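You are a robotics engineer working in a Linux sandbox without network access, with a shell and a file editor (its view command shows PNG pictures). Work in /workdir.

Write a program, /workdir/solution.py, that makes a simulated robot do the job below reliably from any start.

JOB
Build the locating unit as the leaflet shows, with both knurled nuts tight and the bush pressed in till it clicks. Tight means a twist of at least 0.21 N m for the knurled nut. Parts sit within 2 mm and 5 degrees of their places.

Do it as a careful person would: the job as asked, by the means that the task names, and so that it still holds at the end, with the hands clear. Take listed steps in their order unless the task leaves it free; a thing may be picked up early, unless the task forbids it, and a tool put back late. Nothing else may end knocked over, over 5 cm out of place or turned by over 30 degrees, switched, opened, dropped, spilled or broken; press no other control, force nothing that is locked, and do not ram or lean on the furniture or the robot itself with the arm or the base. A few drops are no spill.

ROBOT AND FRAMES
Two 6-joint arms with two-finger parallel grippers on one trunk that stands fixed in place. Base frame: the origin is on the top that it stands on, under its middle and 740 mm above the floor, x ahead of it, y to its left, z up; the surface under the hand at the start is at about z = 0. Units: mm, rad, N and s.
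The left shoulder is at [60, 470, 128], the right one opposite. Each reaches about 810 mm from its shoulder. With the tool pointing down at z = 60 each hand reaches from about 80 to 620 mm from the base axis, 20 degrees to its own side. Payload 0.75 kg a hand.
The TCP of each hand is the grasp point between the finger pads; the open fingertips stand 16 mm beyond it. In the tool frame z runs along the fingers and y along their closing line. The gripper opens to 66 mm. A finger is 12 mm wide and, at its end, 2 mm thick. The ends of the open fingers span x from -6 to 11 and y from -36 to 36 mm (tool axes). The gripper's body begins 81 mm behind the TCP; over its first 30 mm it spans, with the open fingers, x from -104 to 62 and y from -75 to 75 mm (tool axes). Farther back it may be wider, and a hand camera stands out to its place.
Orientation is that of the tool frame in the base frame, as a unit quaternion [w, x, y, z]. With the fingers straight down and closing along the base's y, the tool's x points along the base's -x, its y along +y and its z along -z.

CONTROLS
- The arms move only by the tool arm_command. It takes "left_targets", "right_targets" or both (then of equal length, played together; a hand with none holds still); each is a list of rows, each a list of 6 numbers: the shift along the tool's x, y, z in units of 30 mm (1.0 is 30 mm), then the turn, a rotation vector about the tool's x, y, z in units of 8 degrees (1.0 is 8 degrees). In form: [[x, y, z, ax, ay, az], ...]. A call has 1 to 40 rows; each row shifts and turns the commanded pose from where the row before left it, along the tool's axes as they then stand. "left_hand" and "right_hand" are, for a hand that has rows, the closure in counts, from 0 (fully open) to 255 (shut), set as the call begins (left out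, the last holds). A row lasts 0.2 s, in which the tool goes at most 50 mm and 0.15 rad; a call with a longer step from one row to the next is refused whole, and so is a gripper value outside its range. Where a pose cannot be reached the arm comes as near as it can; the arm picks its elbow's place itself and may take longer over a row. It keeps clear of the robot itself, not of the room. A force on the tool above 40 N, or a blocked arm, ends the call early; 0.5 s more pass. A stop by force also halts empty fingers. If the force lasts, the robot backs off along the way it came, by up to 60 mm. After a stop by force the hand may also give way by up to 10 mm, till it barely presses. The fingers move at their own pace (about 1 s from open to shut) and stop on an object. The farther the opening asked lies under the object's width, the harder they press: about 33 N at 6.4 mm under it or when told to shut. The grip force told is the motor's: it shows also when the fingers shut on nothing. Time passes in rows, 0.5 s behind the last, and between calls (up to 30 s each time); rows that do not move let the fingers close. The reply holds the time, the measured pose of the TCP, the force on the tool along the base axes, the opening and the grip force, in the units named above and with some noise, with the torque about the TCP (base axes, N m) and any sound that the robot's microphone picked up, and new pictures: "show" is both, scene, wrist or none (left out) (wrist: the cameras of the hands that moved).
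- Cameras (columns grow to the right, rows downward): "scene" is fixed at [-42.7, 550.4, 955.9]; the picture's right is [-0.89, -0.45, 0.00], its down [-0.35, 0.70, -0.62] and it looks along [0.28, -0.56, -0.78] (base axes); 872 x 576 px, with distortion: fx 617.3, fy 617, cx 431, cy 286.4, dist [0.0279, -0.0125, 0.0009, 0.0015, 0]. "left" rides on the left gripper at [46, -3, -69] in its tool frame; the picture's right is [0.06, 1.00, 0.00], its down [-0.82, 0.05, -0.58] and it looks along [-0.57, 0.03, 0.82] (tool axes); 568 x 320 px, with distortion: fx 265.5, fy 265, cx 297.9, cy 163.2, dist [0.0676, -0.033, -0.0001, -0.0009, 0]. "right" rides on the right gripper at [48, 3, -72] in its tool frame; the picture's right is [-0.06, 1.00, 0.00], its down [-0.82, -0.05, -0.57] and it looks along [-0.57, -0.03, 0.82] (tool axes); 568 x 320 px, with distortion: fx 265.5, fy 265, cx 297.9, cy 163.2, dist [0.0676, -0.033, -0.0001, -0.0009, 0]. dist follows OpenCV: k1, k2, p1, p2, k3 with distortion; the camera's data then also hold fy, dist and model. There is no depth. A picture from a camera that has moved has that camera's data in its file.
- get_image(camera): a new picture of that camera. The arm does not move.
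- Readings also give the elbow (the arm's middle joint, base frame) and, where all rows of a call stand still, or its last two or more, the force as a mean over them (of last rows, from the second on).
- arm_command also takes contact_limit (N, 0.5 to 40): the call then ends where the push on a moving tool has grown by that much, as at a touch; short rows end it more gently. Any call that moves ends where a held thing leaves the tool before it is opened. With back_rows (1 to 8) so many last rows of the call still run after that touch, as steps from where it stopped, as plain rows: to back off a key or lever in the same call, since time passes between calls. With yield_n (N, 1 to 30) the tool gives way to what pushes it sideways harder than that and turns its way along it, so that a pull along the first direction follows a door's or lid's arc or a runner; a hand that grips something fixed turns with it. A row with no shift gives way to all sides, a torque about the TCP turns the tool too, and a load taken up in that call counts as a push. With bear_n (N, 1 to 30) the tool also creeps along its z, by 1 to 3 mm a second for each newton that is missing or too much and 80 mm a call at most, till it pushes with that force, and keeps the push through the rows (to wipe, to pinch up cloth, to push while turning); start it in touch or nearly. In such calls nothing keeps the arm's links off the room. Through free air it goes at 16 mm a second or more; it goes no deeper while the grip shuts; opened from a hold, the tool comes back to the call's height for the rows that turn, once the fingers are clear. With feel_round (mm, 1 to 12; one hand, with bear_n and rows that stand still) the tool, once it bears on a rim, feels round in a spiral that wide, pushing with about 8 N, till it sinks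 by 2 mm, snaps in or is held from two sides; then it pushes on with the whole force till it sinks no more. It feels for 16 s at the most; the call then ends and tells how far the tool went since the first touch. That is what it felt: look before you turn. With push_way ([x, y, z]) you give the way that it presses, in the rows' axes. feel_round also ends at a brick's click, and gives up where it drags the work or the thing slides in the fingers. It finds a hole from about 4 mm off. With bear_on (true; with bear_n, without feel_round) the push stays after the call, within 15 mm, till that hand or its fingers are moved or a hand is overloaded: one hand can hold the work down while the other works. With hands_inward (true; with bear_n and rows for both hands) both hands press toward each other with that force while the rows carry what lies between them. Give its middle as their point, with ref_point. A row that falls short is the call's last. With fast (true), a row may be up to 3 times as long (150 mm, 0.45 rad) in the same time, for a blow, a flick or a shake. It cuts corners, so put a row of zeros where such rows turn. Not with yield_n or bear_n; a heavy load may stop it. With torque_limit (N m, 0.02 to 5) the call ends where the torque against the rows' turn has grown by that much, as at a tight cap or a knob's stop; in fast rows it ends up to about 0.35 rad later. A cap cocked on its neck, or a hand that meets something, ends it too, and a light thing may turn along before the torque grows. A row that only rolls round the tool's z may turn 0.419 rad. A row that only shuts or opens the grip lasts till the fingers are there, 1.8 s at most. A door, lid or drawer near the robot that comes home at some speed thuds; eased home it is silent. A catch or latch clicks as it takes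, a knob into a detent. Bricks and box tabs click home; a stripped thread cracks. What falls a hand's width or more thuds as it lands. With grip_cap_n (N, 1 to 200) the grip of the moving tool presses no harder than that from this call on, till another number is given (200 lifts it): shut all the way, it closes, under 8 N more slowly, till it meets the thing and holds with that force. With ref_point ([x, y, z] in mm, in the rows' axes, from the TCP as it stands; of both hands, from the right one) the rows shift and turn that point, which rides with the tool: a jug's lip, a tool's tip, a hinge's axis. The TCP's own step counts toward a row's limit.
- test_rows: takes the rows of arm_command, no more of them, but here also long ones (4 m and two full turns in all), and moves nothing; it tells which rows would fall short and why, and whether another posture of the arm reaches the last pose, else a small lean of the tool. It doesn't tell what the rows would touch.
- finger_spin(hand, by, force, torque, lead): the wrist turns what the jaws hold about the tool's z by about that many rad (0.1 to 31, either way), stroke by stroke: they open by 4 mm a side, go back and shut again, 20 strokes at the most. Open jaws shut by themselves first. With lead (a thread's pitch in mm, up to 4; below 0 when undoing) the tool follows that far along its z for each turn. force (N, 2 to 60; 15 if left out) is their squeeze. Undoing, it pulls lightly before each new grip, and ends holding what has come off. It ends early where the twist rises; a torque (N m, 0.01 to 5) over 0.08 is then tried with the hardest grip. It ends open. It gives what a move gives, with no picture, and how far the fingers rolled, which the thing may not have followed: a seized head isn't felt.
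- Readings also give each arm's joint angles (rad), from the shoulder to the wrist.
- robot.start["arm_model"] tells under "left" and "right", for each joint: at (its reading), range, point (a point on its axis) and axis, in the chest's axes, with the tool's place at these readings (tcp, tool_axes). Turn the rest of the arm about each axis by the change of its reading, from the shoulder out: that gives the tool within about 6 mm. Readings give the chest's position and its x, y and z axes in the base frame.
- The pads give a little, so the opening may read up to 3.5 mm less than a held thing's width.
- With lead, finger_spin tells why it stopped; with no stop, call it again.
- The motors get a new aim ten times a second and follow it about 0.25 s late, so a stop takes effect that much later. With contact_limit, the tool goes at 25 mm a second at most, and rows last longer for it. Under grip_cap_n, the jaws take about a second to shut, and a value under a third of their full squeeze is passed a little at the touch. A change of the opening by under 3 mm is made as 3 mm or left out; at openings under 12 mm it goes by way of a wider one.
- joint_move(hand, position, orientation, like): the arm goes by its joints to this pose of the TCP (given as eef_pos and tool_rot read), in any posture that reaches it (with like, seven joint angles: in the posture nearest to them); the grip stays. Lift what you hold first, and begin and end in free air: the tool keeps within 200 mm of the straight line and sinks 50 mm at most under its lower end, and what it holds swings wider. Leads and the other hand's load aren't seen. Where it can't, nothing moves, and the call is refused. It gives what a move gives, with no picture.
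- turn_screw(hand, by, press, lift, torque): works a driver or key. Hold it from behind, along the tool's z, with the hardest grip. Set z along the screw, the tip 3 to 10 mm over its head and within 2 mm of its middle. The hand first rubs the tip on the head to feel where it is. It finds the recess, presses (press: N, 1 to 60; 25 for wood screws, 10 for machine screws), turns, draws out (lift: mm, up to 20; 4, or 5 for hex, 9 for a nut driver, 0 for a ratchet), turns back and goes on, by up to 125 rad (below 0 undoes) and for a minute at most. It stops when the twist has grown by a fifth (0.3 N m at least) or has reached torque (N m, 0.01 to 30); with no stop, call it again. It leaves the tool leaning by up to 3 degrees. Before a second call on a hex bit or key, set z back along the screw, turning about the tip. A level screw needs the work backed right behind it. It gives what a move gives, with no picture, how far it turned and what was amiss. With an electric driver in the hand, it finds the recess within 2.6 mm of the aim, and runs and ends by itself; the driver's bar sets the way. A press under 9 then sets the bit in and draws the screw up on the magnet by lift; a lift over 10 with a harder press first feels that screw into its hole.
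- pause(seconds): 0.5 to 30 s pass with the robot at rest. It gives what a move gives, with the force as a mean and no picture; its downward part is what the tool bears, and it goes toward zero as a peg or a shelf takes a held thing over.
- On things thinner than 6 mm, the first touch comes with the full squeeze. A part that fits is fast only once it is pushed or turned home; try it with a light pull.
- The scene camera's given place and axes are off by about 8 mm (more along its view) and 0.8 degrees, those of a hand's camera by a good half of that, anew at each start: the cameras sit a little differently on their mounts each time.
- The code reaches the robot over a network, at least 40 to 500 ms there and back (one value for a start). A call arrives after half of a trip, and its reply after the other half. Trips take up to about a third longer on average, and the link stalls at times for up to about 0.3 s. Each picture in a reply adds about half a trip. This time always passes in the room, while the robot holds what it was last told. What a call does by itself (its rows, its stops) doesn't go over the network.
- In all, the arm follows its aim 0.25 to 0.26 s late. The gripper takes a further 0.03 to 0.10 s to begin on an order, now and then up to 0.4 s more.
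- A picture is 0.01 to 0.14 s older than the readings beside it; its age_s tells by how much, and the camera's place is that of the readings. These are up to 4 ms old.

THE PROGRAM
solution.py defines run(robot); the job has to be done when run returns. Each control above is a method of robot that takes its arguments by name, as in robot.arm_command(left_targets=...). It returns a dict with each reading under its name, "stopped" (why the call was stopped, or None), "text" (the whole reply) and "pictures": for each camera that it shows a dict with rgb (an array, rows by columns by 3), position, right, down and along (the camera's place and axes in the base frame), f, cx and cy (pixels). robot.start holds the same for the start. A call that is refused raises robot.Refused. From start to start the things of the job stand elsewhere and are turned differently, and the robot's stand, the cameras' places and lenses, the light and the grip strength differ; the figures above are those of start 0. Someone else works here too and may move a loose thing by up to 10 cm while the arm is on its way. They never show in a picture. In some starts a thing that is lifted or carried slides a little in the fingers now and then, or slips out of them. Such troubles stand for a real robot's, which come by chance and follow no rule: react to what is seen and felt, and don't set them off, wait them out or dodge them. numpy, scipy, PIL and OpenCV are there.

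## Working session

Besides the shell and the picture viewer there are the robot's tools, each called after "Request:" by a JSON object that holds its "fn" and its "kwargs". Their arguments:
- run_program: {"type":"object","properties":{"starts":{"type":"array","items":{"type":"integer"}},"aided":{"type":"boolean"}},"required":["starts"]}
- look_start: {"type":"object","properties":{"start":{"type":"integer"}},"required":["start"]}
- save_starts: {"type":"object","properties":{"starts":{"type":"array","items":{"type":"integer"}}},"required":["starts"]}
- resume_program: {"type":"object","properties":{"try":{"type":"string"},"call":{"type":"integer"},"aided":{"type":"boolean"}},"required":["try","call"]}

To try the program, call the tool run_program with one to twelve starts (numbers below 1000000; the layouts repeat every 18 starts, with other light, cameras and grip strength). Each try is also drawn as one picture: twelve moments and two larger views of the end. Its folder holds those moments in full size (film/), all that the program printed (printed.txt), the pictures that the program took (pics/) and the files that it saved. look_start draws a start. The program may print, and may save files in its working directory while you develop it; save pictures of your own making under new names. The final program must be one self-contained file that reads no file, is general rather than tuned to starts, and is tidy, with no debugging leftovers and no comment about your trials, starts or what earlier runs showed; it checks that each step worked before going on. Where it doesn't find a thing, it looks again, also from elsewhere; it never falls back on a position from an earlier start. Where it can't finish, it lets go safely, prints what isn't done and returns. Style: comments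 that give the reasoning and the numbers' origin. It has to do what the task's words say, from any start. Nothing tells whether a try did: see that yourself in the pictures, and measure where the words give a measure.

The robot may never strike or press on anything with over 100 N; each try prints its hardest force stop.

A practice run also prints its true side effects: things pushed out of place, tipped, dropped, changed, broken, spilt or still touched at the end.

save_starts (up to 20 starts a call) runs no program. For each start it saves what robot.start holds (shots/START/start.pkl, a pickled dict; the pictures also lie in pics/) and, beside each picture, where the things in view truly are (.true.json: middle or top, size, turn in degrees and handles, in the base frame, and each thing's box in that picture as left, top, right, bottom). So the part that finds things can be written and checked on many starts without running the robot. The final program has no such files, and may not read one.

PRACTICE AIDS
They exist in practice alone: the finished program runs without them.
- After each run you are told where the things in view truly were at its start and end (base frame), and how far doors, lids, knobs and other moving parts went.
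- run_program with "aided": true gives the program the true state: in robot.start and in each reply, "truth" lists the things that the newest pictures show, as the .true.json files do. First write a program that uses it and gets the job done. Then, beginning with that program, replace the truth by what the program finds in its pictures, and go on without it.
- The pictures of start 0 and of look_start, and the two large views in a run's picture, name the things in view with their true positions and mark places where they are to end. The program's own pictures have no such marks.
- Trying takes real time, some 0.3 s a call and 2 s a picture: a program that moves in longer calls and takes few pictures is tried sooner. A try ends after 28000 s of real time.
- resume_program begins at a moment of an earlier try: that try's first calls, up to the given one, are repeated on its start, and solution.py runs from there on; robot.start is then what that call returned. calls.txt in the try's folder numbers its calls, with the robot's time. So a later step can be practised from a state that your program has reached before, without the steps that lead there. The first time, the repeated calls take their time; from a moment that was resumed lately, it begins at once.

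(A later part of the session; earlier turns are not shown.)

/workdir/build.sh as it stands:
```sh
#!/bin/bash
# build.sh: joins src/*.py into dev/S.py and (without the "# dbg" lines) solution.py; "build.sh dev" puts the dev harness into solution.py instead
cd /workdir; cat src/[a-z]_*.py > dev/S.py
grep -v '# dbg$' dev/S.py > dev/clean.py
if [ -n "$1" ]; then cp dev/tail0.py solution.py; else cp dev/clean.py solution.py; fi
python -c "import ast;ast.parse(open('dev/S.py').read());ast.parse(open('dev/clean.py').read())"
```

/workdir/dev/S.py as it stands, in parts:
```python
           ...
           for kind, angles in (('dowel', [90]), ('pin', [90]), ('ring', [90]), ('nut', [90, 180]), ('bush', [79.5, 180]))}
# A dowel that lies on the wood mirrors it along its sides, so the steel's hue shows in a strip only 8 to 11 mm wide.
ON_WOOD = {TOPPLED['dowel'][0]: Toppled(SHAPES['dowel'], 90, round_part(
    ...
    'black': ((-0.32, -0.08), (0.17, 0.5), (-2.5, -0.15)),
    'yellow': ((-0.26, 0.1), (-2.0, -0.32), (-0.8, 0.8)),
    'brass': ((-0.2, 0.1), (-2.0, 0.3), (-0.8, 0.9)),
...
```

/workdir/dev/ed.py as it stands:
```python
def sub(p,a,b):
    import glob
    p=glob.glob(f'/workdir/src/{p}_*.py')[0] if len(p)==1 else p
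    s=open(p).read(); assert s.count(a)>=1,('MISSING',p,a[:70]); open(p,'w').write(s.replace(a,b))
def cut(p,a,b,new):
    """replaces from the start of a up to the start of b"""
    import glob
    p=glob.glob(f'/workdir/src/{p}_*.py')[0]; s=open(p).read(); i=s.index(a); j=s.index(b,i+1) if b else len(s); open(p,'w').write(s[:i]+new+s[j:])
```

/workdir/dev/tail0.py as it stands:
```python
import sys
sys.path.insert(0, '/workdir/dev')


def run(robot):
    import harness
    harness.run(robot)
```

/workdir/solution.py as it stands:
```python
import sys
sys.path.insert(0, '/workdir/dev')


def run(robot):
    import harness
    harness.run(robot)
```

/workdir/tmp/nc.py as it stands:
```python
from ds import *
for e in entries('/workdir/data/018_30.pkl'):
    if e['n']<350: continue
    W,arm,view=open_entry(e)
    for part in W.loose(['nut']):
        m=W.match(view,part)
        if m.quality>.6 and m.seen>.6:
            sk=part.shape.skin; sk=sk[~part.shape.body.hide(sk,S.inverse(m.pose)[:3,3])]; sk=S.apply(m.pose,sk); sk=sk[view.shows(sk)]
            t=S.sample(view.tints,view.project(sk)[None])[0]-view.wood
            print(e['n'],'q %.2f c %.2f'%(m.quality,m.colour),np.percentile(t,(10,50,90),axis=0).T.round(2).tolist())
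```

View /workdir/tmp/a.png

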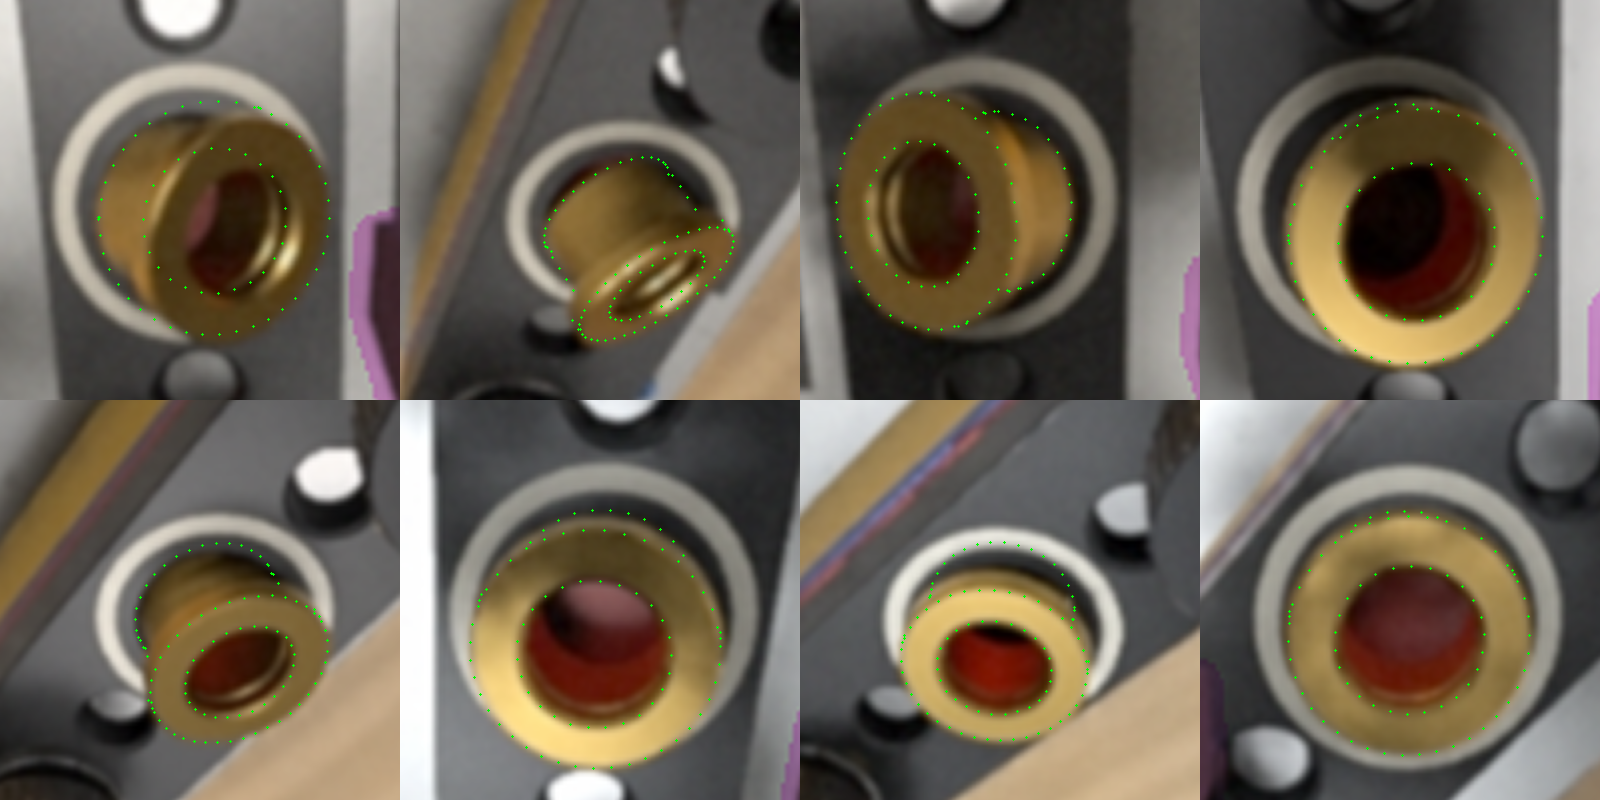

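```bash
cd /workdir; export OMP_NUM_THREADS=1 OPENBLAS_NUM_THREADS=1; export PYTHONPATH=$PYTHONPATH:/workdir/dev; cat > tmp/e1.py <<'E'
from ed import *
sub('c',"""    'yellow':""","""    'dark': ((-0.32, 0.05), (-0.08, 0.5), (-2.5, -0.6)),
    'yellow':""")
sub('b',"""# A dowel that lies on the wood mirrors""","""TOPPLED['nut'][0].colour = 'dark'    # on its side it shows mostly its knurl, which takes on the tint of the wood
# A dowel that lies on the wood mirrors""")
E
python tmp/e1.py; ./build.sh dev; python tmp/nc.py | cut -c1-20 | head -8;  (timeout 550 python dev/mock.py 0 1 2 3 4 5 6 7 8 > tmp/m0 2>&1 &); timeout 550 python dev/mock.py 9 10 11 12 13 14 15 16 17; sleep 10; cat tmp/m0
```

```text
353 q 0.84 c 0.96 [[
354 q 0.92 c 1.00 [[
359 q 0.85 c 0.96 [[
360 q 0.81 c 1.00 [[
361 q 0.75 c 1.00 [[
377 q 0.92 c 0.97 [[
379 q 0.88 c 0.96 [[
381 q 0.89 c 0.97 [[
9 898s 326 calls 3 tests  dow:L-10/3.0 dow:R-10/3.7 ris:L-25/3.8 blu:L0/0.8 red:L-5/1.2 ret:L0/0.7 was:R-30/4.8 was:R-5/2.3 nut:R0/5.8>L0/0.5 nut:R0/6.4>L0/0.9 bus:R-20/3.8 rin:R-15/3.1 pin:R-50/6.3 []
10 825s 310 calls 7 tests ['green shim'] dow:R5/1.5 dow:R0/0.8 ris:L-5/1.9 blu:L0/0.6 red:L0/0.6 ret:L0/0.5 was:R-10/2.9 was:R0/1.3 nut:R-5/6.4>L0/0.4 nut:R0/1.5 bus:R0/1.8 rin:L-45/7.5 pin:R-5/1.2 []
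11 831s 312 calls 16 tests ['green shim'] dow:R-10/1.9 dow:R0/0.5 ris:L0/0.2 blu:L0/0.2 red:L-25/2.5 ret:L-15/2.8 was:R-20/3.1 was:R0/0.8 nut:R0/6.9>L0/1.2(6s) nut:R0/0.5 bus:R-5/1.7 rin:L0/0.1 pin:R-10/1.8 []
12 853s 316 calls 2 tests  dow:R15/2.1 dow:R0/0.3 ris:L-5/1.6 blu:L0/0.2 red:L0/0.2 ret:L-5/1.5 was:R-20/3.0 was:R0/0.6 nut:R0/6.4>L0/0.7 nut:R0/0.4 bus:R-10/1.9 rin:R-10/1.7 pin:R10/2.0 []
13 762s 297 calls 2 tests  dow:R0/0.0 dow:R0/0.2 ris:R0/3.2 blu:L-15/1.6 red:L-15/1.9 ret:L-15/2.1 was:R0/1.2 was:R0/0.6 nut:R0/1.0 nut:R0/0.4 bus:R0/0.6 rin:R0/0.0 pin:R0/0.3 []
14 849s 312 calls 11 tests  dow:R-10/2.6 dow:R0/0.8 ris:L0/0.4 blu:L0/0.4 red:L-10/1.3 ret:L0/0.4 was:R-20/3.5 was:R0/1.1 nut:R-5/5.7>L0/0.2(8s) nut:R0/0.8 bus:R-10/2.4 rin:R-10/2.6 pin:L-10/2.4 []
15 844s 315 calls 0 tests  dow:R20/2.8 dow:R-5/0.7 ris:L0/0.6 blu:L0/0.2 red:L0/0.2 ret:L0/0.1 was:R-25/3.6 was:R0/1.0 nut:R0/6.1>L0/0.6 nut:R0/0.8 bus:R-15/2.4 rin:R-25/3.7 pin:L-5/1.6 []
16 893s 329 calls 44 tests  dow:R25/3.9 dow:R-10/2.0 ris:L0/0.4 blu:L0/0.2 red:L0/0.2 ret:L0/1.8 was:R-35/4.5 was:R-10/2.0 nut:L-10/6.7>L0/0.1(9s) nut:R0/7.0>L0/1.1 bus:R-20/3.1 rin:R-20/2.5 pin:L0/0.6 []
17 854s 326 calls 7 tests  dow:R25/3.5 dow:R-10/1.8 ris:L0/0.1 blu:L0/0.2 red:L-10/1.0 ret:L0/0.4 was:R-30/4.0 was:R-10/1.9 nut:R0/6.1>L0/0.6 nut:R0/6.1>L0/0.7 bus:R-20/2.9 rin:L0/1.0 pin:L15/3.2 []
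0 749s 295 calls 0 tests  dow:R0/0.0 dow:R0/0.2 ris:R0/1.0 blu:L-15/1.5 red:L-15/1.5 ret:L-15/2.1 was:R0/1.2 was:R0/0.6 nut:R0/1.0 nut:R0/0.4 bus:R0/0.6 rin:R0/0.8 pin:R0/0.0 []
1 915s 331 calls 81 tests  dow:L25/4.4 dow:R-20/4.1 ris:L-40/4.8 blu:L0/0.2 red:L-25/5.8s49. ret:L0/0.1 was:R-40/4.9 was:R-15/2.7 nut:R0/6.1>L0/0.7 nut:R0/6.0>L0/0.8 bus:R-30/3.8 rin:R-25/3.3 pin:L15/3.3 []
2 903s 328 calls 1 tests  dow:L-10/3.0 dow:R-20/4.1 ris:L0/0.2 blu:L0/0.2 red:L0/0.2 ret:L-5/1.7 was:R-40/5.2 was:R-15/2.9 nut:R-20/7.5>L0/0.4(8s) nut:R-5/6.6>L0/0.3 bus:R-30/4.0 rin:R-30/3.5 pin:L0/0.0 []
3 751s 296 calls 2 tests  dow:R0/0.0 dow:R0/0.2 ris:L-15/1.8 blu:L-15/1.6 red:L-15/1.7 ret:L-15/2.0 was:R0/0.7 was:R0/0.6 nut:R0/0.4 nut:R0/0.4 bus:R0/0.6 rin:R0/0.9 pin:R-55/5.1 []
4 829s 309 calls 3 tests  dow:R5/1.7 dow:R0/0.7 ris:L-10/2.4 blu:L0/0.5 red:L0/0.5 ret:L0/0.4 was:R-15/2.9 was:R0/1.0 nut:R-5/5.9>L0/0.3(7s) nut:R0/1.4 bus:R0/1.6 rin:L-20/3.7 pin:R-5/1.4 []
5 879s 328 calls 0 tests  dow:R25/4.7 dow:R-10/3.1 ris:L0/0.2 blu:L0/0.2 red:L0/0.2 ret:L0/0.2 was:R-35/4.8 was:R-10/2.4 nut:R-10/6.6>L0/0.6(8s) nut:R0/5.7>L0/0.7 bus:R-25/3.6 rin:L0/0.9 pin:R25/4.7 []
6 824s 313 calls 0 tests  dow:R20/3.0 dow:R-5/1.1 ris:L0/0.1 blu:L0/0.2 red:L0/0.2 ret:R-15/2.6 was:R-30/3.9 was:R-5/1.4 nut:R0/6.4>L0/0.7(6s) nut:R0/1.3 bus:R-15/2.5 rin:R-15/2.0 pin:R20/2.9 []
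7 791s 300 calls 0 tests  dow:R0/0.1 dow:R0/0.2 ris:L-5/1.1 blu:L-5/0.8 red:L-5/0.7 ret:L-5/0.9 was:R-5/1.7 was:R0/0.6 nut:R0/2.9 nut:R0/0.4 bus:R0/0.6 rin:L-20/3.5 pin:R0/0.1 []
8 765s 296 calls 6 tests  dow:R0/0.0 dow:R0/0.2 ris:R0/1.2 blu:L-15/1.9 red:L-15/2.0 ret:L-15/2.4 was:R-5/1.4 was:R0/0.6 nut:R0/1.5 nut:R0/0.4 bus:R0/0.6 rin:R0/0.3 pin:R0/0.0 []
```

```bash
cd /workdir && cat build.sh && cat dev/cfg.py && ./build.sh && wc -l solution.py && python -c "import ast;ast.parse(open('solution.py').read())" && grep -n "dbg" solution.py | head; cp dev/S.py runs/019_S.py; cp dev/cfg.py runs/019_cfg.py; cp -r src tmp/src_019; ls runs | tail -20
```

```text
#!/bin/bash
# build.sh: joins src/*.py into dev/S.py and (without the "# dbg" lines) solution.py; "build.sh dev" puts the dev harness into solution.py instead
cd /workdir; cat src/[a-z]_*.py > dev/S.py
grep -v '# dbg$' dev/S.py > dev/clean.py
if [ -n "$1" ]; then cp dev/tail0.py solution.py; else cp dev/clean.py solution.py; fi
python -c "import ast;ast.parse(open('dev/S.py').read());ast.parse(open('dev/clean.py').read())"
import S, numpy as np, traceback
RESUME=None   # path of a checkpoint
UPTO=99
def DROPS(start): return 0    # chance of a forced drop in a carry
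def install(H):
    do=S.Job.do
    def _do(s,step):
        H.checkpoint(step.kind); do(s,step)
        t=min(H.truth_of(step.kind),key=lambda t:np.linalg.norm(np.array(t[0][:2])-step.part.pose[:2,3]),default=None)
        H.print('   TRUTH',step.kind,t,'seat',s.seat(step)[:3,3].round(1))
    S.Job.do=_do
class Dropper:
    """opens the fingers at a random row of a carry"""
    def __init__(s,H,robot,p): s.H,s.r,s.p,s.rng=H,robot,p,np.random.default_rng(H.G['start']); s.start,s.Refused=robot.start,robot.Refused
    def __getattr__(s,n): return getattr(s.r,n)
    def __reduce__(s): return (type(None),())
    def arm_command(s,**k):
        h='left' if 'left_targets' in k else 'right'; job=s.H.G['job']; arm=job.arms[h=='right']; rows=k[h+'_targets']
        if arm.held and len(rows)>17 and k['show']=='wrist' and s.rng.random()<s.p:
            n=int(s.rng.integers(2,len(rows)-3)); s.r.arm_command(**{h+'_targets':rows[:n]},show='none')
            s.r.arm_command(**{h+'_targets':rows[n:n+2],h+'_hand':int(max(0,255*(1-(arm.width+7)/66.4)))},show='none')
            r=s.r.arm_command(**{h+'_targets':[[0]*6],h+'_hand':255},show='wrist')
            s.H.print('FORCED DROP',arm.held.kind,'row',n,'of',len(rows),'at',r[h+'_eef_pos'],s.H.truth_of(arm.held.kind))
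            return dict(r,stopped='forced drop')
        return s.r.arm_command(**k)
def main(H,robot):
    if DROPS(H.G['start']): robot=Dropper(H,robot,DROPS(H.G['start']))
    job=H.restore(RESUME,robot) if RESUME else S.Job(robot)
    try:
        if RESUME: H.G['n']=int(RESUME.split('/')[-1][:-4])
        else: job.prepare(); H.report(job,H.G['start']); H.print('prepared at %.0f s'%H.G['t'],job.missing(S.WANTED))
        for step in job.steps[:UPTO]:
            if not step.done: job.do(step)
        H.checkpoint('end'); H.print('ALL DONE at %.0f s'%H.G['t'])
    except (S.Trouble,S.Stuck) as e: H.print('STOPPED',e)
    job.leave()
1976 solution.py
017_start28
017_start30
017_start31
017_start32
018_S.py
018_cfg.py
018_start19
018_start20
018_start21
018_start23
018_start24
018_start27
018_start28
018_start29
018_start30
018_start33
018_start34
018_start35
019_S.py
019_cfg.py
```

Request:
{"fn": "run_program", "kwargs": {"starts": [36,37,38,39,40,41,42,43,44,45,46,47], "aided": false}}

```text
start 36: the program ran to its end; ended at 1055 s after 385 calls; force stops 0; side effects: none; picture: runs/019_start36/film.png
truly, at the start (base frame, mm): riser block middle [175.0, -102.0, 15.0], turned 165.0 degrees; blue shim middle [307.0, 351.0, 23.0], turned -60.0 degrees; red shim middle [177.0, 276.0, 22.0], turned -60.0 degrees; pin retainer middle [317.0, 150.0, 7.0], turned -163.0 degrees; dowel middle [442.0, -228.0, 38.0], turned 101.0 degrees; thick washer middle [477.0, -410.0, 36.0], turned 101.0 degrees; dowel middle [454.0, -287.0, 38.0], turned 101.0 degrees; thick washer middle [403.0, -424.0, 36.0], turned 101.0 degrees; rest ring middle [205.0, -12.0, 6.0], turned 122.0 degrees; bullet nose pin middle [317.0, -227.0, 37.0], turned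 113.0 degrees; knurled nut middle [367.0, -232.0, 32.0], turned 101.0 degrees; knurled nut middle [379.0, -296.0, 32.0], turned 101.0 degrees; pin bush middle [391.0, -360.0, 31.0], turned 101.0 degrees; parts board middle [419.0, -319.0, 19.0], turned -79.0 degrees; green shim middle [242.0, 313.0, 22.0], turned -60.0 degrees; shim rest middle [242.0, 313.0, 10.0], turned -60.0 degrees
truly, at the end (base frame, mm): riser block middle [340.0, -50.0, 39.0], turned -90.0 degrees; blue shim middle [340.0, -50.0, 57.0], turned 90.0 degrees; red shim middle [340.0, -50.0, 60.0], turned 90.0 degrees; pin retainer middle [340.0, -50.0, 69.0], turned 90.0 degrees; dowel middle [340.0, -76.0, 37.0], turned -9.0 degrees; thick washer middle [340.0, -98.0, 78.0], turned 151.0 degrees; dowel middle [340.0, -24.0, 37.0], turned 162.0 degrees; thick washer middle [340.0, -2.0, 78.0], turned 51.0 degrees; rest ring middle [340.0, -51.0, 86.0], turned 102.0 degrees; bullet nose pin middle [340.0, -50.0, 102.0], turned 124.0 degrees; knurled nut middle [340.0, -2.0, 90.0], turned -26.0 degrees; knurled nut middle [340.0, -98.0, 90.0], turned -28.0 degrees; green shim middle [242.0, 313.0, 22.0], turned -60.0 degrees; shim rest middle [242.0, 313.0, 10.0], turned -60.0 degrees; parts board middle [421.0, -318.0, 19.0], turned -80.0 degrees
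retainer: the left arm was stopped: stopped in row 10 (left hand): the held thing left the tool; the commanded pose is now the measured one
The locating unit is built.

start 37: the program ran to its end; ended at 1379 s after 568 calls; force stops 0; side effects: none; picture: runs/019_start37/film.png
truly, at the start (base frame, mm): riser block middle [91.0, 143.0, 15.0], turned 129.0 degrees; blue shim middle [355.0, 496.0, 23.0], turned -79.0 degrees; red shim middle [207.0, 468.0, 22.0], turned -79.0 degrees; pin retainer middle [328.0, 305.0, 7.0], turned 101.0 degrees; dowel middle [406.0, -72.0, 38.0], turned 92.0 degrees; dowel middle [408.0, -132.0, 38.0], turned 92.0 degrees; thick washer middle [337.0, -260.0, 36.0], turned 92.0 degrees; rest ring middle [449.0, -369.0, 6.0], turned 89.0 degrees; bullet nose pin middle [121.0, 33.0, 37.0], turned -101.0 degrees; knurled nut middle [331.0, -65.0, 32.0], turned 92.0 degrees; knurled nut middle [333.0, -130.0, 32.0], turned 92.0 degrees; pin bush middle [335.0, -195.0, 31.0], turned 92.0 degrees; parts board middle [369.0, -159.0, 19.0], turned -88.0 degrees; leaflet middle [646.0, 146.0, 133.0], turned -95.0 degrees; green shim middle [281.0, 482.0, 22.0], turned -79.0 degrees; shim rest middle [281.0, 482.0, 10.0], turned -79.0 degrees
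truly, at the end (base frame, mm): riser block middle [340.0, 100.0, 39.0], turned -90.0 degrees; blue shim middle [340.0, 100.0, 57.0], turned -90.0 degrees; red shim middle [340.0, 100.0, 60.0], turned 90.0 degrees; pin retainer middle [340.0, 100.0, 69.0], turned 90.0 degrees; dowel middle [340.0, 126.0, 37.0], turned -122.0 degrees; thick washer middle [340.0, 52.0, 78.0], turned -27.0 degrees; dowel middle [340.0, 74.0, 37.0], turned 11.0 degrees; rest ring middle [339.0, 100.0, 86.0], turned -15.0 degrees; bullet nose pin middle [340.0, 100.0, 102.0], turned 6.0 degrees; knurled nut middle [340.0, 148.0, 90.0], turned -18.0 degrees; knurled nut middle [340.0, 52.0, 90.0], turned -24.0 degrees; green shim middle [281.0, 482.0, 22.0], turned -79.0 degrees; shim rest middle [281.0, 482.0, 10.0], turned -79.0 degrees
bush: it does not go in
The locating unit is built.

start 38: the program ran to its end; ended at 1379 s after 487 calls; force stops 0; side effects: none; picture: runs/019_start38/film.png
truly, at the start (base frame, mm): riser block middle [413.0, 294.0, 15.0], turned -117.0 degrees; blue shim middle [402.0, 509.0, 23.0], turned -65.0 degrees; red shim middle [267.0, 446.0, 22.0], turned -65.0 degrees; pin retainer middle [146.0, 116.0, 7.0], turned 77.0 degrees; dowel middle [204.0, -102.0, 38.0], turned 121.0 degrees; thick washer middle [299.0, -261.0, 36.0], turned 121.0 degrees; dowel middle [235.0, -154.0, 38.0], turned 121.0 degrees; thick washer middle [235.0, -299.0, 36.0], turned 121.0 degrees; rest ring middle [409.0, -359.0, 6.0], turned 103.0 degrees; bullet nose pin middle [456.0, 108.0, 37.0], turned -69.0 degrees; knurled nut middle [134.0, -132.0, 32.0], turned 121.0 degrees; knurled nut middle [168.0, -188.0, 32.0], turned 121.0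 degrees; pin bush middle [202.0, -244.0, 31.0], turned 121.0 degrees; leaflet middle [599.0, 165.0, 133.0], turned -95.0 degrees; parts board middle [213.0, -196.0, 19.0], turned -59.0 degrees; green shim middle [335.0, 477.0, 22.0], turned -65.0 degrees
truly, at the end (base frame, mm): riser block middle [290.0, 100.0, 39.0], turned -90.0 degrees; blue shim middle [290.0, 101.0, 57.0], turned -89.0 degrees; red shim middle [290.0, 101.0, 60.0], turned -89.0 degrees; pin retainer middle [290.0, 100.0, 69.0], turned -89.0 degrees; dowel middle [290.0, 126.0, 37.0], turned -36.0 degrees; thick washer middle [290.0, 52.0, 78.0], turned -8.0 degrees; dowel middle [290.0, 74.0, 37.0], turned -34.0 degrees; thick washer middle [290.0, 148.0, 78.0], turned -15.0 degrees; rest ring middle [290.0, 101.0, 86.0], turned -8.0 degrees; bullet nose pin middle [290.0, 101.0, 102.0], turned -89.0 degrees; knurled nut middle [290.0, 52.0, 90.0], turned -38.0 degrees; knurled nut middle [290.0, 148.0, 90.0], turned -33.0 degrees; green shim middle [335.0, 477.0, 22.0], turned -65.0 degrees; shim rest middle [335.0, 477.0, 10.0], turned -65.0 degrees
retainer: the left arm was stopped: stopped in row 5 (left hand): the held thing left the tool; the commanded pose is now the measured one
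retainer: the left arm was stopped: stopped in row 1 (left hand): the held thing left the tool; the commanded pose is now the measured one
nut: the right arm was stopped: stopped in row 12 (right hand): the held thing left the tool; the commanded pose is now the measured one
nut: it is not where it was
The locating unit is built.

start 39: the program ran to its end; ended at 1159 s after 426 calls; force stops 0; side effects: none; picture: runs/019_start39/film.png
truly, at the start (base frame, mm): riser block middle [440.0, 56.0, 15.0], turned 112.0 degrees; blue shim middle [485.0, 309.0, 23.0], turned -70.0 degrees; red shim middle [343.0, 259.0, 22.0], turned -70.0 degrees; pin retainer middle [244.0, 97.0, 7.0], turned 4.0 degrees; dowel middle [335.0, -242.0, 38.0], turned 88.0 degrees; thick washer middle [327.0, -427.0, 36.0], turned 88.0 degrees; dowel middle [332.0, -302.0, 38.0], turned 88.0 degrees; thick washer middle [253.0, -424.0, 36.0], turned 88.0 degrees; rest ring middle [171.0, -94.0, 6.0], turned 86.0 degrees; bullet nose pin middle [28.0, -130.0, 37.0], turned -156.0 degrees; knurled nut middle [260.0, -229.0, 32.0], turned 88.0 degrees; knurled nut middle [258.0, -294.0, 32.0], turned 88.0 degrees; pin bush middle [255.0, -359.0, 31.0], turned 88.0 degrees; parts board middle [291.0, -325.0, 19.0], turned -92.0 degrees; green shim middle [414.0, 284.0, 22.0], turned -70.0 degrees; shim rest middle [414.0, 284.0, 10.0], turned -70.0 degrees
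truly, at the end (base frame, mm): riser block middle [340.0, -50.0, 39.0], turned 90.0 degrees; blue shim middle [340.0, -50.0, 57.0], turned 90.0 degrees; red shim middle [340.0, -50.0, 60.0], turned 90.0 degrees; pin retainer middle [340.0, -49.0, 69.0], turned 90.0 degrees; dowel middle [340.0, -76.0, 37.0], turned -33.0 degrees; thick washer middle [340.0, -97.0, 78.0], turned 125.0 degrees; dowel middle [340.0, -24.0, 37.0], turned 139.0 degrees; thick washer middle [340.0, -2.0, 78.0], turned 6.0 degrees; rest ring middle [341.0, -49.0, 86.0], turned 65.0 degrees; bullet nose pin middle [340.0, -49.0, 102.0], turned -167.0 degrees; knurled nut middle [340.0, -98.0, 90.0], turned -70.0 degrees; knurled nut middle [340.0, -2.0, 90.0], turned -47.0 degrees; parts board middle [292.0, -325.0, 19.0], turned -92.0 degrees
The locating unit is built.

start 40: the program ran to its end; ended at 2416 s after 430 calls; force stops 4, the hardest at 61 N; side effects: none; picture: runs/019_start40/film.png
truly, at the start (base frame, mm): riser block middle [125.0, 180.0, 15.0], turned -95.0 degrees; blue shim middle [405.0, 439.0, 23.0], turned -90.0 degrees; red shim middle [255.0, 439.0, 22.0], turned -90.0 degrees; pin retainer middle [357.0, 266.0, 7.0], turned -46.0 degrees; dowel middle [250.0, -156.0, 38.0], turned 99.0 degrees; thick washer middle [279.0, -339.0, 36.0], turned 99.0 degrees; dowel middle [259.0, -215.0, 38.0], turned 99.0 degrees; thick washer middle [205.0, -350.0, 36.0], turned 99.0 degrees; rest ring middle [128.0, 25.0, 6.0], turned 78.0 degrees; bullet nose pin middle [310.0, -58.0, 37.0], turned -101.0 degrees; knurled nut middle [174.0, -158.0, 32.0], turned 99.0 degrees; knurled nut middle [184.0, -222.0, 32.0], turned 99.0 degrees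; pin bush middle [195.0, -286.0, 31.0], turned 99.0 degrees; leaflet middle [544.0, 97.0, 133.0], turned -92.0 degrees; parts board middle [224.0, -246.0, 19.0], turned -81.0 degrees; green shim middle [330.0, 439.0, 22.0], turned -90.0 degrees
truly, at the end (base frame, mm): riser block middle [240.0, 50.0, 39.0], turned -90.0 degrees; blue shim middle [240.0, 50.0, 57.0], turned -90.0 degrees; red shim middle [240.0, 50.0, 61.0], turned -90.0 degrees; pin retainer middle [240.0, 51.0, 69.0], turned -90.0 degrees; dowel middle [240.0, 24.0, 37.0], turned -34.0 degrees; thick washer middle [279.0, -339.0, 36.0], turned 99.0 degrees; dowel middle [240.0, 76.0, 37.0], turned -37.0 degrees; thick washer middle [205.0, -350.0, 36.0], turned 99.0 degrees; rest ring middle [128.0, 25.0, 6.0], turned 78.0 degrees; bullet nose pin middle [310.0, -58.0, 37.0], turned -101.0 degrees; knurled nut middle [174.0, -158.0, 32.0], turned 99.0 degrees; knurled nut middle [184.0, -222.0, 32.0], turned 99.0 degrees; pin bush middle [195.0, -286.0, 31.0], turned 99.0 degrees; green shim middle [330.0, 439.0, 22.0], turned -90.0 degrees; shim rest middle [330.0, 439.0, 10.0], turned -90.0 degrees
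Stopped, as it has taken too long. Not done: washer, washer, nut, nut, bush, ring, pin

start 41: the program ran to its end; ended at 1314 s after 427 calls; force stops 0; side effects: none; picture: runs/019_start41/film.png
truly, at the start (base frame, mm): riser block middle [422.0, 148.0, 15.0], turned -103.0 degrees; blue shim middle [427.0, 370.0, 23.0], turned -113.0 degrees; red shim middle [289.0, 429.0, 22.0], turned -113.0 degrees; pin retainer middle [191.0, 259.0, 7.0], turned -164.0 degrees; dowel middle [327.0, -129.0, 38.0], turned 95.0 degrees; thick washer middle [342.0, -314.0, 36.0], turned 95.0 degrees; dowel middle [332.0, -189.0, 38.0], turned 95.0 degrees; thick washer middle [267.0, -320.0, 36.0], turned 95.0 degrees; rest ring middle [149.0, 171.0, 6.0], turned 74.0 degrees; bullet nose pin middle [205.0, -178.0, 37.0], turned 104.0 degrees; knurled nut middle [252.0, -125.0, 32.0], turned 95.0 degrees; knurled nut middle [257.0, -190.0, 32.0], turned 95.0 degrees; pin bush middle [262.0, -255.0, 31.0], turned 95.0 degrees; parts board middle [294.0, -217.0, 19.0], turned -85.0 degrees; leaflet middle [573.0, 28.0, 133.0], turned -90.0 degrees; green shim middle [358.0, 399.0, 22.0], turned -113.0 degrees
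truly, at the end (base frame, mm): riser block middle [290.0, 100.0, 39.0], turned -90.0 degrees; blue shim middle [291.0, 100.0, 57.0], turned 90.0 degrees; red shim middle [291.0, 100.0, 60.0], turned 90.0 degrees; pin retainer middle [291.0, 100.0, 69.0], turned 90.0 degrees; dowel middle [290.0, 126.0, 37.0], turned 135.0 degrees; thick washer middle [290.0, 148.0, 78.0], turned -46.0 degrees; dowel middle [290.0, 74.0, 37.0], turned -45.0 degrees; thick washer middle [290.0, 52.0, 78.0], turned -57.0 degrees; rest ring middle [290.0, 100.0, 86.0], turned 53.0 degrees; bullet nose pin middle [291.0, 100.0, 102.0], turned 94.0 degrees; knurled nut middle [290.0, 148.0, 90.0], turned -42.0 degrees; knurled nut middle [290.0, 52.0, 90.0], turned -22.0 degrees; pin bush middle [291.0, 100.0, 72.0], turned -68.0 degrees; green shim middle [358.0, 399.0, 22.0], turned -113.0 degrees; shim rest middle [358.0, 399.0, 10.0], turned -113.0 degrees
The locating unit is built.

start 42: the program ran to its end; ended at 1178 s after 414 calls; force stops 0; side effects: none; picture: runs/019_start42/film.png
truly, at the start (base frame, mm): riser block middle [414.0, 297.0, 15.0], turned 159.0 degrees; blue shim middle [528.0, 429.0, 23.0], turned -92.0 degrees; red shim middle [378.0, 435.0, 22.0], turned -92.0 degrees; pin retainer middle [188.0, -77.0, 7.0], turned 116.0 degrees; dowel middle [394.0, -111.0, 38.0], turned 93.0 degrees; thick washer middle [402.0, -295.0, 36.0], turned 93.0 degrees; dowel middle [397.0, -171.0, 38.0], turned 93.0 degrees; thick washer middle [328.0, -299.0, 36.0], turned 93.0 degrees; rest ring middle [171.0, -212.0, 6.0], turned -179.0 degrees; bullet nose pin middle [470.0, -102.0, 37.0], turned -72.0 degrees; knurled nut middle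 [318.0, -104.0, 32.0], turned 93.0 degrees; knurled nut middle [322.0, -169.0, 32.0], turned 93.0 degrees; pin bush middle [325.0, -234.0, 31.0], turned 93.0 degrees; parts board middle [358.0, -197.0, 19.0], turned -87.0 degrees; leaflet middle [632.0, 3.0, 133.0], turned -86.0 degrees
truly, at the end (base frame, mm): riser block middle [340.0, 50.0, 39.0], turned 90.0 degrees; blue shim middle [340.0, 50.0, 57.0], turned 90.0 degrees; red shim middle [340.0, 50.0, 60.0], turned 90.0 degrees; pin retainer middle [340.0, 50.0, 69.0], turned 90.0 degrees; thick washer middle [340.0, 98.0, 78.0], turned -37.0 degrees; dowel middle [340.0, 76.0, 37.0], turned 133.0 degrees; thick washer middle [340.0, 2.0, 78.0], turned -18.0 degrees; rest ring middle [340.0, 50.0, 86.0], turned 31.0 degrees; bullet nose pin middle [340.0, 50.0, 102.0], turned -52.0 degrees; knurled nut middle [340.0, 2.0, 90.0], turned -42.0 degrees; knurled nut middle [340.0, 98.0, 90.0], turned -25.0 degrees; green shim middle [453.0, 432.0, 22.0], turned -92.0 degrees; shim rest middle [453.0, 432.0, 10.0], turned -92.0 degrees
ring: it is not where it was
The locating unit is built.

start 43: the program ran to its end; ended at 1122 s after 403 calls; force stops 0; side effects: none; picture: runs/019_start43/film.png
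truly, at the start (base frame, mm): riser block middle [225.0, 150.0, 15.0], turned 11.0 degrees; blue shim middle [347.0, 271.0, 23.0], turned -97.0 degrees; red shim middle [198.0, 289.0, 22.0], turned -97.0 degrees; pin retainer middle [448.0, 136.0, 7.0], turned -116.0 degrees; dowel middle [491.0, -212.0, 38.0], turned 89.0 degrees; dowel middle [490.0, -272.0, 38.0], turned 89.0 degrees; thick washer middle [412.0, -395.0, 36.0], turned 89.0 degrees; rest ring middle [120.0, 10.0, 6.0], turned 57.0 degrees; bullet nose pin middle [405.0, -117.0, 37.0], turned 10.0 degrees; knurled nut middle [416.0, -200.0, 32.0], turned 89.0 degrees; knurled nut middle [415.0, -265.0, 32.0], turned 89.0 degrees; pin bush middle [413.0, -330.0, 31.0], turned 89.0 degrees; parts board middle [449.0, -296.0, 19.0], turned -91.0 degrees; green shim middle [272.0, 280.0, 22.0], turned -97.0 degrees; shim rest middle [272.0, 280.0, 10.0], turned -97.0 degrees; leaflet middle [653.0, -33.0, 133.0], turned -92.0 degrees
truly, at the end (base frame, mm): riser block middle [340.0, -50.0, 39.0], turned 90.0 degrees; blue shim middle [340.0, -50.0, 57.0], turned 90.0 degrees; red shim middle [340.0, -50.0, 60.0], turned 90.0 degrees; pin retainer middle [341.0, -50.0, 69.0], turned 90.0 degrees; dowel middle [340.0, -76.0, 37.0], turned -20.0 degrees; thick washer middle [340.0, -2.0, 78.0], turned 6.0 degrees; dowel middle [340.0, -24.0, 37.0], turned 139.0 degrees; thick washer middle [340.0, -98.0, 78.0], turned 126.0 degrees; rest ring middle [340.0, -50.0, 86.0], turned 106.0 degrees; bullet nose pin middle [340.0, -50.0, 102.0], turned 50.0 degrees; knurled nut middle [340.0, -2.0, 90.0], turned -36.0 degrees; knurled nut middle [340.0, -98.0, 90.0], turned -38.0 degrees; green shim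 middle [272.0, 280.0, 22.0], turned -97.0 degrees; shim rest middle [272.0, 280.0, 10.0], turned -97.0 degrees
ring: it is not where it was
The locating unit is built.

start 44: the program ran to its end; ended at 1178 s after 421 calls; force stops 0; side effects: none; picture: runs/019_start44/film.png
truly, at the start (base frame, mm): riser block middle [182.0, -8.0, 15.0], turned -15.0 degrees; blue shim middle [332.0, 285.0, 23.0], turned -113.0 degrees; red shim middle [194.0, 343.0, 22.0], turned -113.0 degrees; pin retainer middle [222.0, 119.0, 7.0], turned -165.0 degrees; dowel middle [416.0, -291.0, 38.0], turned 82.0 degrees; thick washer middle [391.0, -474.0, 36.0], turned 82.0 degrees; dowel middle [408.0, -350.0, 38.0], turned 82.0 degrees; thick washer middle [317.0, -464.0, 36.0], turned 82.0 degrees; rest ring middle [220.0, -120.0, 6.0], turned -2.0 degrees; bullet nose pin middle [495.0, -288.0, 37.0], turned -62.0 degrees; knurled nut middle [343.0, -270.0, 32.0], turned 82.0 degrees; knurled nut middle [334.0, -335.0, 32.0], turned 82.0 degrees; pin bush middle [325.0, -399.0, 31.0], turned 82.0 degrees; parts board middle [365.0, -369.0, 19.0], turned -98.0 degrees; green shim middle [263.0, 314.0, 22.0], turned -113.0 degrees; shim rest middle [263.0, 314.0, 10.0], turned -113.0 degrees
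truly, at the end (base frame, mm): riser block middle [340.0, -50.0, 39.0], turned 90.0 degrees; blue shim middle [340.0, -50.0, 57.0], turned 90.0 degrees; red shim middle [340.0, -50.0, 60.0], turned 90.0 degrees; pin retainer middle [340.0, -50.0, 69.0], turned -90.0 degrees; dowel middle [340.0, -24.0, 37.0], turned 131.0 degrees; thick washer middle [340.0, -2.0, 78.0], turned 142.0 degrees; dowel middle [340.0, -76.0, 37.0], turned 142.0 degrees; thick washer middle [340.0, -98.0, 78.0], turned 140.0 degrees; rest ring middle [341.0, -51.0, 86.0], turned -12.0 degrees; bullet nose pin middle [341.0, -50.0, 102.0], turned -20.0 degrees; knurled nut middle [340.0, -2.0, 90.0], turned -40.0 degrees; knurled nut middle [340.0, -98.0, 90.0], turned -42.0 degrees; parts board middle [365.0, -369.0, 19.0], turned -98.0 degrees; green shim middle [263.0, 314.0, 22.0], turned -113.0 degrees; shim rest middle [263.0, 314.0, 10.0], turned -113.0 degrees
The locating unit is built.

start 45: the program ran to its end; ended at 1164 s after 416 calls; force stops 0; side effects: none; picture: runs/019_start45/film.png
truly, at the start (base frame, mm): riser block middle [50.0, 217.0, 15.0], turned 48.0 degrees; blue shim middle [371.0, 452.0, 23.0], turned -113.0 degrees; red shim middle [233.0, 511.0, 22.0], turned -113.0 degrees; pin retainer middle [234.0, 309.0, 7.0], turned 128.0 degrees; dowel middle [263.0, -80.0, 38.0], turned 94.0 degrees; thick washer middle [275.0, -264.0, 36.0], turned 94.0 degrees; dowel middle [267.0, -140.0, 38.0], turned 94.0 degrees; thick washer middle [200.0, -269.0, 36.0], turned 94.0 degrees; rest ring middle [362.0, -294.0, 6.0], turned -65.0 degrees; bullet nose pin middle [9.0, -85.0, 37.0], turned -129.0 degrees; knurled nut middle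 [188.0, -75.0, 32.0], turned 94.0 degrees; knurled nut middle [192.0, -140.0, 32.0], turned 94.0 degrees; pin bush middle [196.0, -204.0, 31.0], turned 94.0 degrees; leaflet middle [485.0, 57.0, 133.0], turned -86.0 degrees; parts board middle [229.0, -167.0, 19.0], turned -86.0 degrees; green shim middle [302.0, 482.0, 22.0], turned -113.0 degrees
truly, at the end (base frame, mm): riser block middle [190.0, 100.0, 39.0], turned 90.0 degrees; blue shim middle [190.0, 100.0, 57.0], turned 90.0 degrees; red shim middle [190.0, 100.0, 60.0], turned 90.0 degrees; pin retainer middle [191.0, 100.0, 69.0], turned 90.0 degrees; thick washer middle [190.0, 52.0, 78.0], turned 24.0 degrees; dowel middle [190.0, 74.0, 37.0], turned -47.0 degrees; thick washer middle [190.0, 148.0, 78.0], turned -47.0 degrees; rest ring middle [190.0, 100.0, 86.0], turned -166.0 degrees; bullet nose pin middle [190.0, 100.0, 102.0], turned -130.0 degrees; knurled nut middle [190.0, 52.0, 90.0], turned -83.0 degrees; knurled nut middle [190.0, 148.0, 90.0], turned -78.0 degrees; pin bush middle [191.0, 100.0, 72.0], turned -26.0 degrees; green shim middle [302.0, 482.0, 22.0], turned -113.0 degrees; shim rest middle [302.0, 482.0, 10.0], turned -113.0 degrees; dust mask middle [510.0, -770.0, 32.0], turned -75.0 degrees; calculator middle [520.0, 570.0, 10.0], turned -78.0 degrees
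The locating unit is built.

start 46: the program ran to its end; ended at 1246 s after 422 calls; force stops 0; side effects: none; picture: runs/019_start46/film.png
truly, at the start (base frame, mm): riser block middle [130.0, 194.0, 15.0], turned 124.0 degrees; blue shim middle [417.0, 475.0, 23.0], turned -64.0 degrees; red shim middle [282.0, 408.0, 22.0], turned -64.0 degrees; pin retainer middle [282.0, 242.0, 7.0], turned -34.0 degrees; dowel middle [247.0, -136.0, 38.0], turned 81.0 degrees; thick washer middle [216.0, -318.0, 36.0], turned 81.0 degrees; dowel middle [237.0, -195.0, 38.0], turned 81.0 degrees; thick washer middle [142.0, -306.0, 36.0], turned 81.0 degrees; rest ring middle [-3.0, 117.0, 6.0], turned 91.0 degrees; bullet nose pin middle [413.0, -307.0, 37.0], turned -23.0 degrees; knurled nut middle [175.0, -114.0, 32.0], turned 81.0 degrees; knurled nut middle [164.0, -178.0, 32.0], turned 81.0 degrees; pin bush middle [153.0, -242.0, 31.0], turned 81.0 degrees; parts board middle [193.0, -213.0, 19.0], turned -99.0 degrees; leaflet middle [553.0, -46.0, 133.0], turned -93.0 degrees; folding rule middle [590.0, -400.0, 17.0], turned -84.0 degrees
truly, at the end (base frame, mm): riser block middle [240.0, 50.0, 39.0], turned -90.0 degrees; blue shim middle [240.0, 50.0, 57.0], turned -90.0 degrees; red shim middle [241.0, 50.0, 60.0], turned -90.0 degrees; pin retainer middle [240.0, 50.0, 69.0], turned -90.0 degrees; thick washer middle [240.0, 98.0, 78.0], turned -68.0 degrees; thick washer middle [240.0, 2.0, 78.0], turned 81.0 degrees; rest ring middle [240.0, 50.0, 86.0], turned 169.0 degrees; bullet nose pin middle [240.0, 50.0, 102.0], turned 177.0 degrees; knurled nut middle [240.0, 2.0, 90.0], turned -70.0 degrees; knurled nut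 middle [240.0, 98.0, 90.0], turned 107.0 degrees; green shim middle [350.0, 441.0, 22.0], turned -64.0 degrees; shim rest middle [350.0, 441.0, 10.0], turned -64.0 degrees
pin: it is not where it was
The locating unit is built.

start 47: the program ran to its end; ended at 2425 s after 593 calls; force stops 0; side effects: none; picture: runs/019_start47/film.png
truly, at the start (base frame, mm): riser block middle [265.0, 218.0, 15.0], turned -26.0 degrees; blue shim middle [354.0, 456.0, 23.0], turned -76.0 degrees; red shim middle [208.0, 420.0, 22.0], turned -76.0 degrees; pin retainer middle [139.0, 59.0, 7.0], turned 136.0 degrees; dowel middle [392.0, -183.0, 38.0], turned 87.0 degrees; thick washer middle [381.0, -367.0, 36.0], turned 87.0 degrees; dowel middle [389.0, -243.0, 38.0], turned 87.0 degrees; thick washer middle [306.0, -363.0, 36.0], turned 87.0 degrees; rest ring middle [418.0, 105.0, 6.0], turned -122.0 degrees; bullet nose pin middle [162.0, -271.0, 37.0], turned -118.0 degrees; knurled nut middle [318.0, -168.0, 32.0], turned 87.0 degrees; knurled nut middle [314.0, -233.0, 32.0], turned 87.0 degrees; pin bush middle [310.0, -298.0, 31.0], turned 87.0 degrees; parts board middle [347.0, -265.0, 19.0], turned -93.0 degrees; leaflet middle [591.0, 37.0, 133.0], turned -88.0 degrees; folding rule middle [640.0, -400.0, 17.0], turned -84.0 degrees
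truly, at the end (base frame, mm): riser block middle [290.0, 50.0, 39.0], turned -90.0 degrees; blue shim middle [290.0, 50.0, 57.0], turned -90.0 degrees; red shim middle [290.0, 50.0, 60.0], turned 90.0 degrees; pin retainer middle [290.0, 50.0, 69.0], turned 90.0 degrees; thick washer middle [290.0, 2.0, 78.0], turned 134.0 degrees; rest ring middle [290.0, 52.0, 86.0], turned -132.0 degrees; bullet nose pin middle [292.0, 48.0, 103.0], turned 65.0 degrees; knurled nut middle [290.0, 98.0, 90.0], turned 126.0 degrees; knurled nut middle [290.0, 2.0, 90.0], turned -40.0 degrees; green shim middle [281.0, 438.0, 22.0], turned -76.0 degrees; shim rest middle [281.0, 438.0, 10.0], turned -76.0 degrees
pin: it has slipped out
pin: it has not gone down
pin: it is not on its seat
Stopped, as it has taken too long. Not done: pin
```

```bash
cd /workdir
ls runs/019_start40 runs/019_start47; cat runs/019_start40/printed.txt; tail -80 runs/019_start40/calls.txt | cut -c1-220
```

```text
runs/019_start40:
calls.txt
film
film.png
pics
printed.txt
solution.py

runs/019_start47:
calls.txt
film
film.png
pics
printed.txt
solution.py
Stopped, as it has taken too long. Not done: washer, washer, nut, nut, bush, ring, pin
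351 2065.1 s arm_command
352 2066.3 s arm_command
353 2068.9 s arm_command
354 2072.6 s arm_command
355 2076.4 s arm_command
356 2079.8 s arm_command
357 2083.3 s arm_command
358 2084.7 s arm_command
359 2086.5 s arm_command
360 2087.3 s arm_command
361 2089.9 s arm_command
362 2091.5 s arm_command
363 2095.0 s arm_command
364 2098.1 s arm_command
365 2101.3 s arm_command
366 2104.4 s arm_command
367 2106.4 s arm_command
368 2108.0 s arm_command
369 2109.6 s arm_command
370 2110.8 s arm_command
371 2111.9 s arm_command
372 2113.6 s arm_command
373 2116.3 s arm_command
374 2119.0 s arm_command
375 2122.0 s arm_command
376 2124.9 s arm_command
377 2130.7 s arm_command
378 2137.5 s arm_command
379 2140.8 s arm_command
380 2146.7 s arm_command
381 2152.2 s arm_command
382 2157.1 s arm_command
383 2164.3 s arm_command
384 2170.4 s arm_command
385 2176.8 s arm_command
386 2183.4 s arm_command
387 2190.4 s arm_command
388 2197.2 s arm_command
389 2204.4 s arm_command
390 2209.0 s arm_command
391 2212.1 s arm_command
392 2215.8 s arm_command
393 2220.0 s arm_command
394 2224.9 s arm_command
395 2230.1 s arm_command
396 2234.7 s arm_command
397 2239.6 s arm_command
398 2245.9 s arm_command
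399 2251.2 s arm_command
400 2256.6 s arm_command
401 2263.3 s arm_command
402 2270.2 s arm_command
403 2277.2 s arm_command
404 2281.5 s arm_command
405 2286.0 s arm_command
406 2291.0 s arm_command
407 2296.5 s arm_command
408 2300.9 s arm_command
409 2305.8 s arm_command
410 2309.7 s arm_command
411 2313.2 s arm_command
412 2316.3 s arm_command
413 2322.9 s arm_command
414 2326.8 s arm_command
415 2334.0 s arm_command
416 2340.1 s arm_command
417 2346.4 s arm_command
418 2353.1 s arm_command
419 2356.4 s arm_command
420 2362.6 s arm_command
421 2369.7 s arm_command
422 2377.0 s arm_command
423 2382.7 s arm_command
424 2388.6 s arm_command
425 2394.0 s arm_command
426 2399.2 s arm_command
427 2405.9 s arm_command
428 2407.2 s arm_command
429 2409.4 s arm_command
430 2416.2 s arm_command
```

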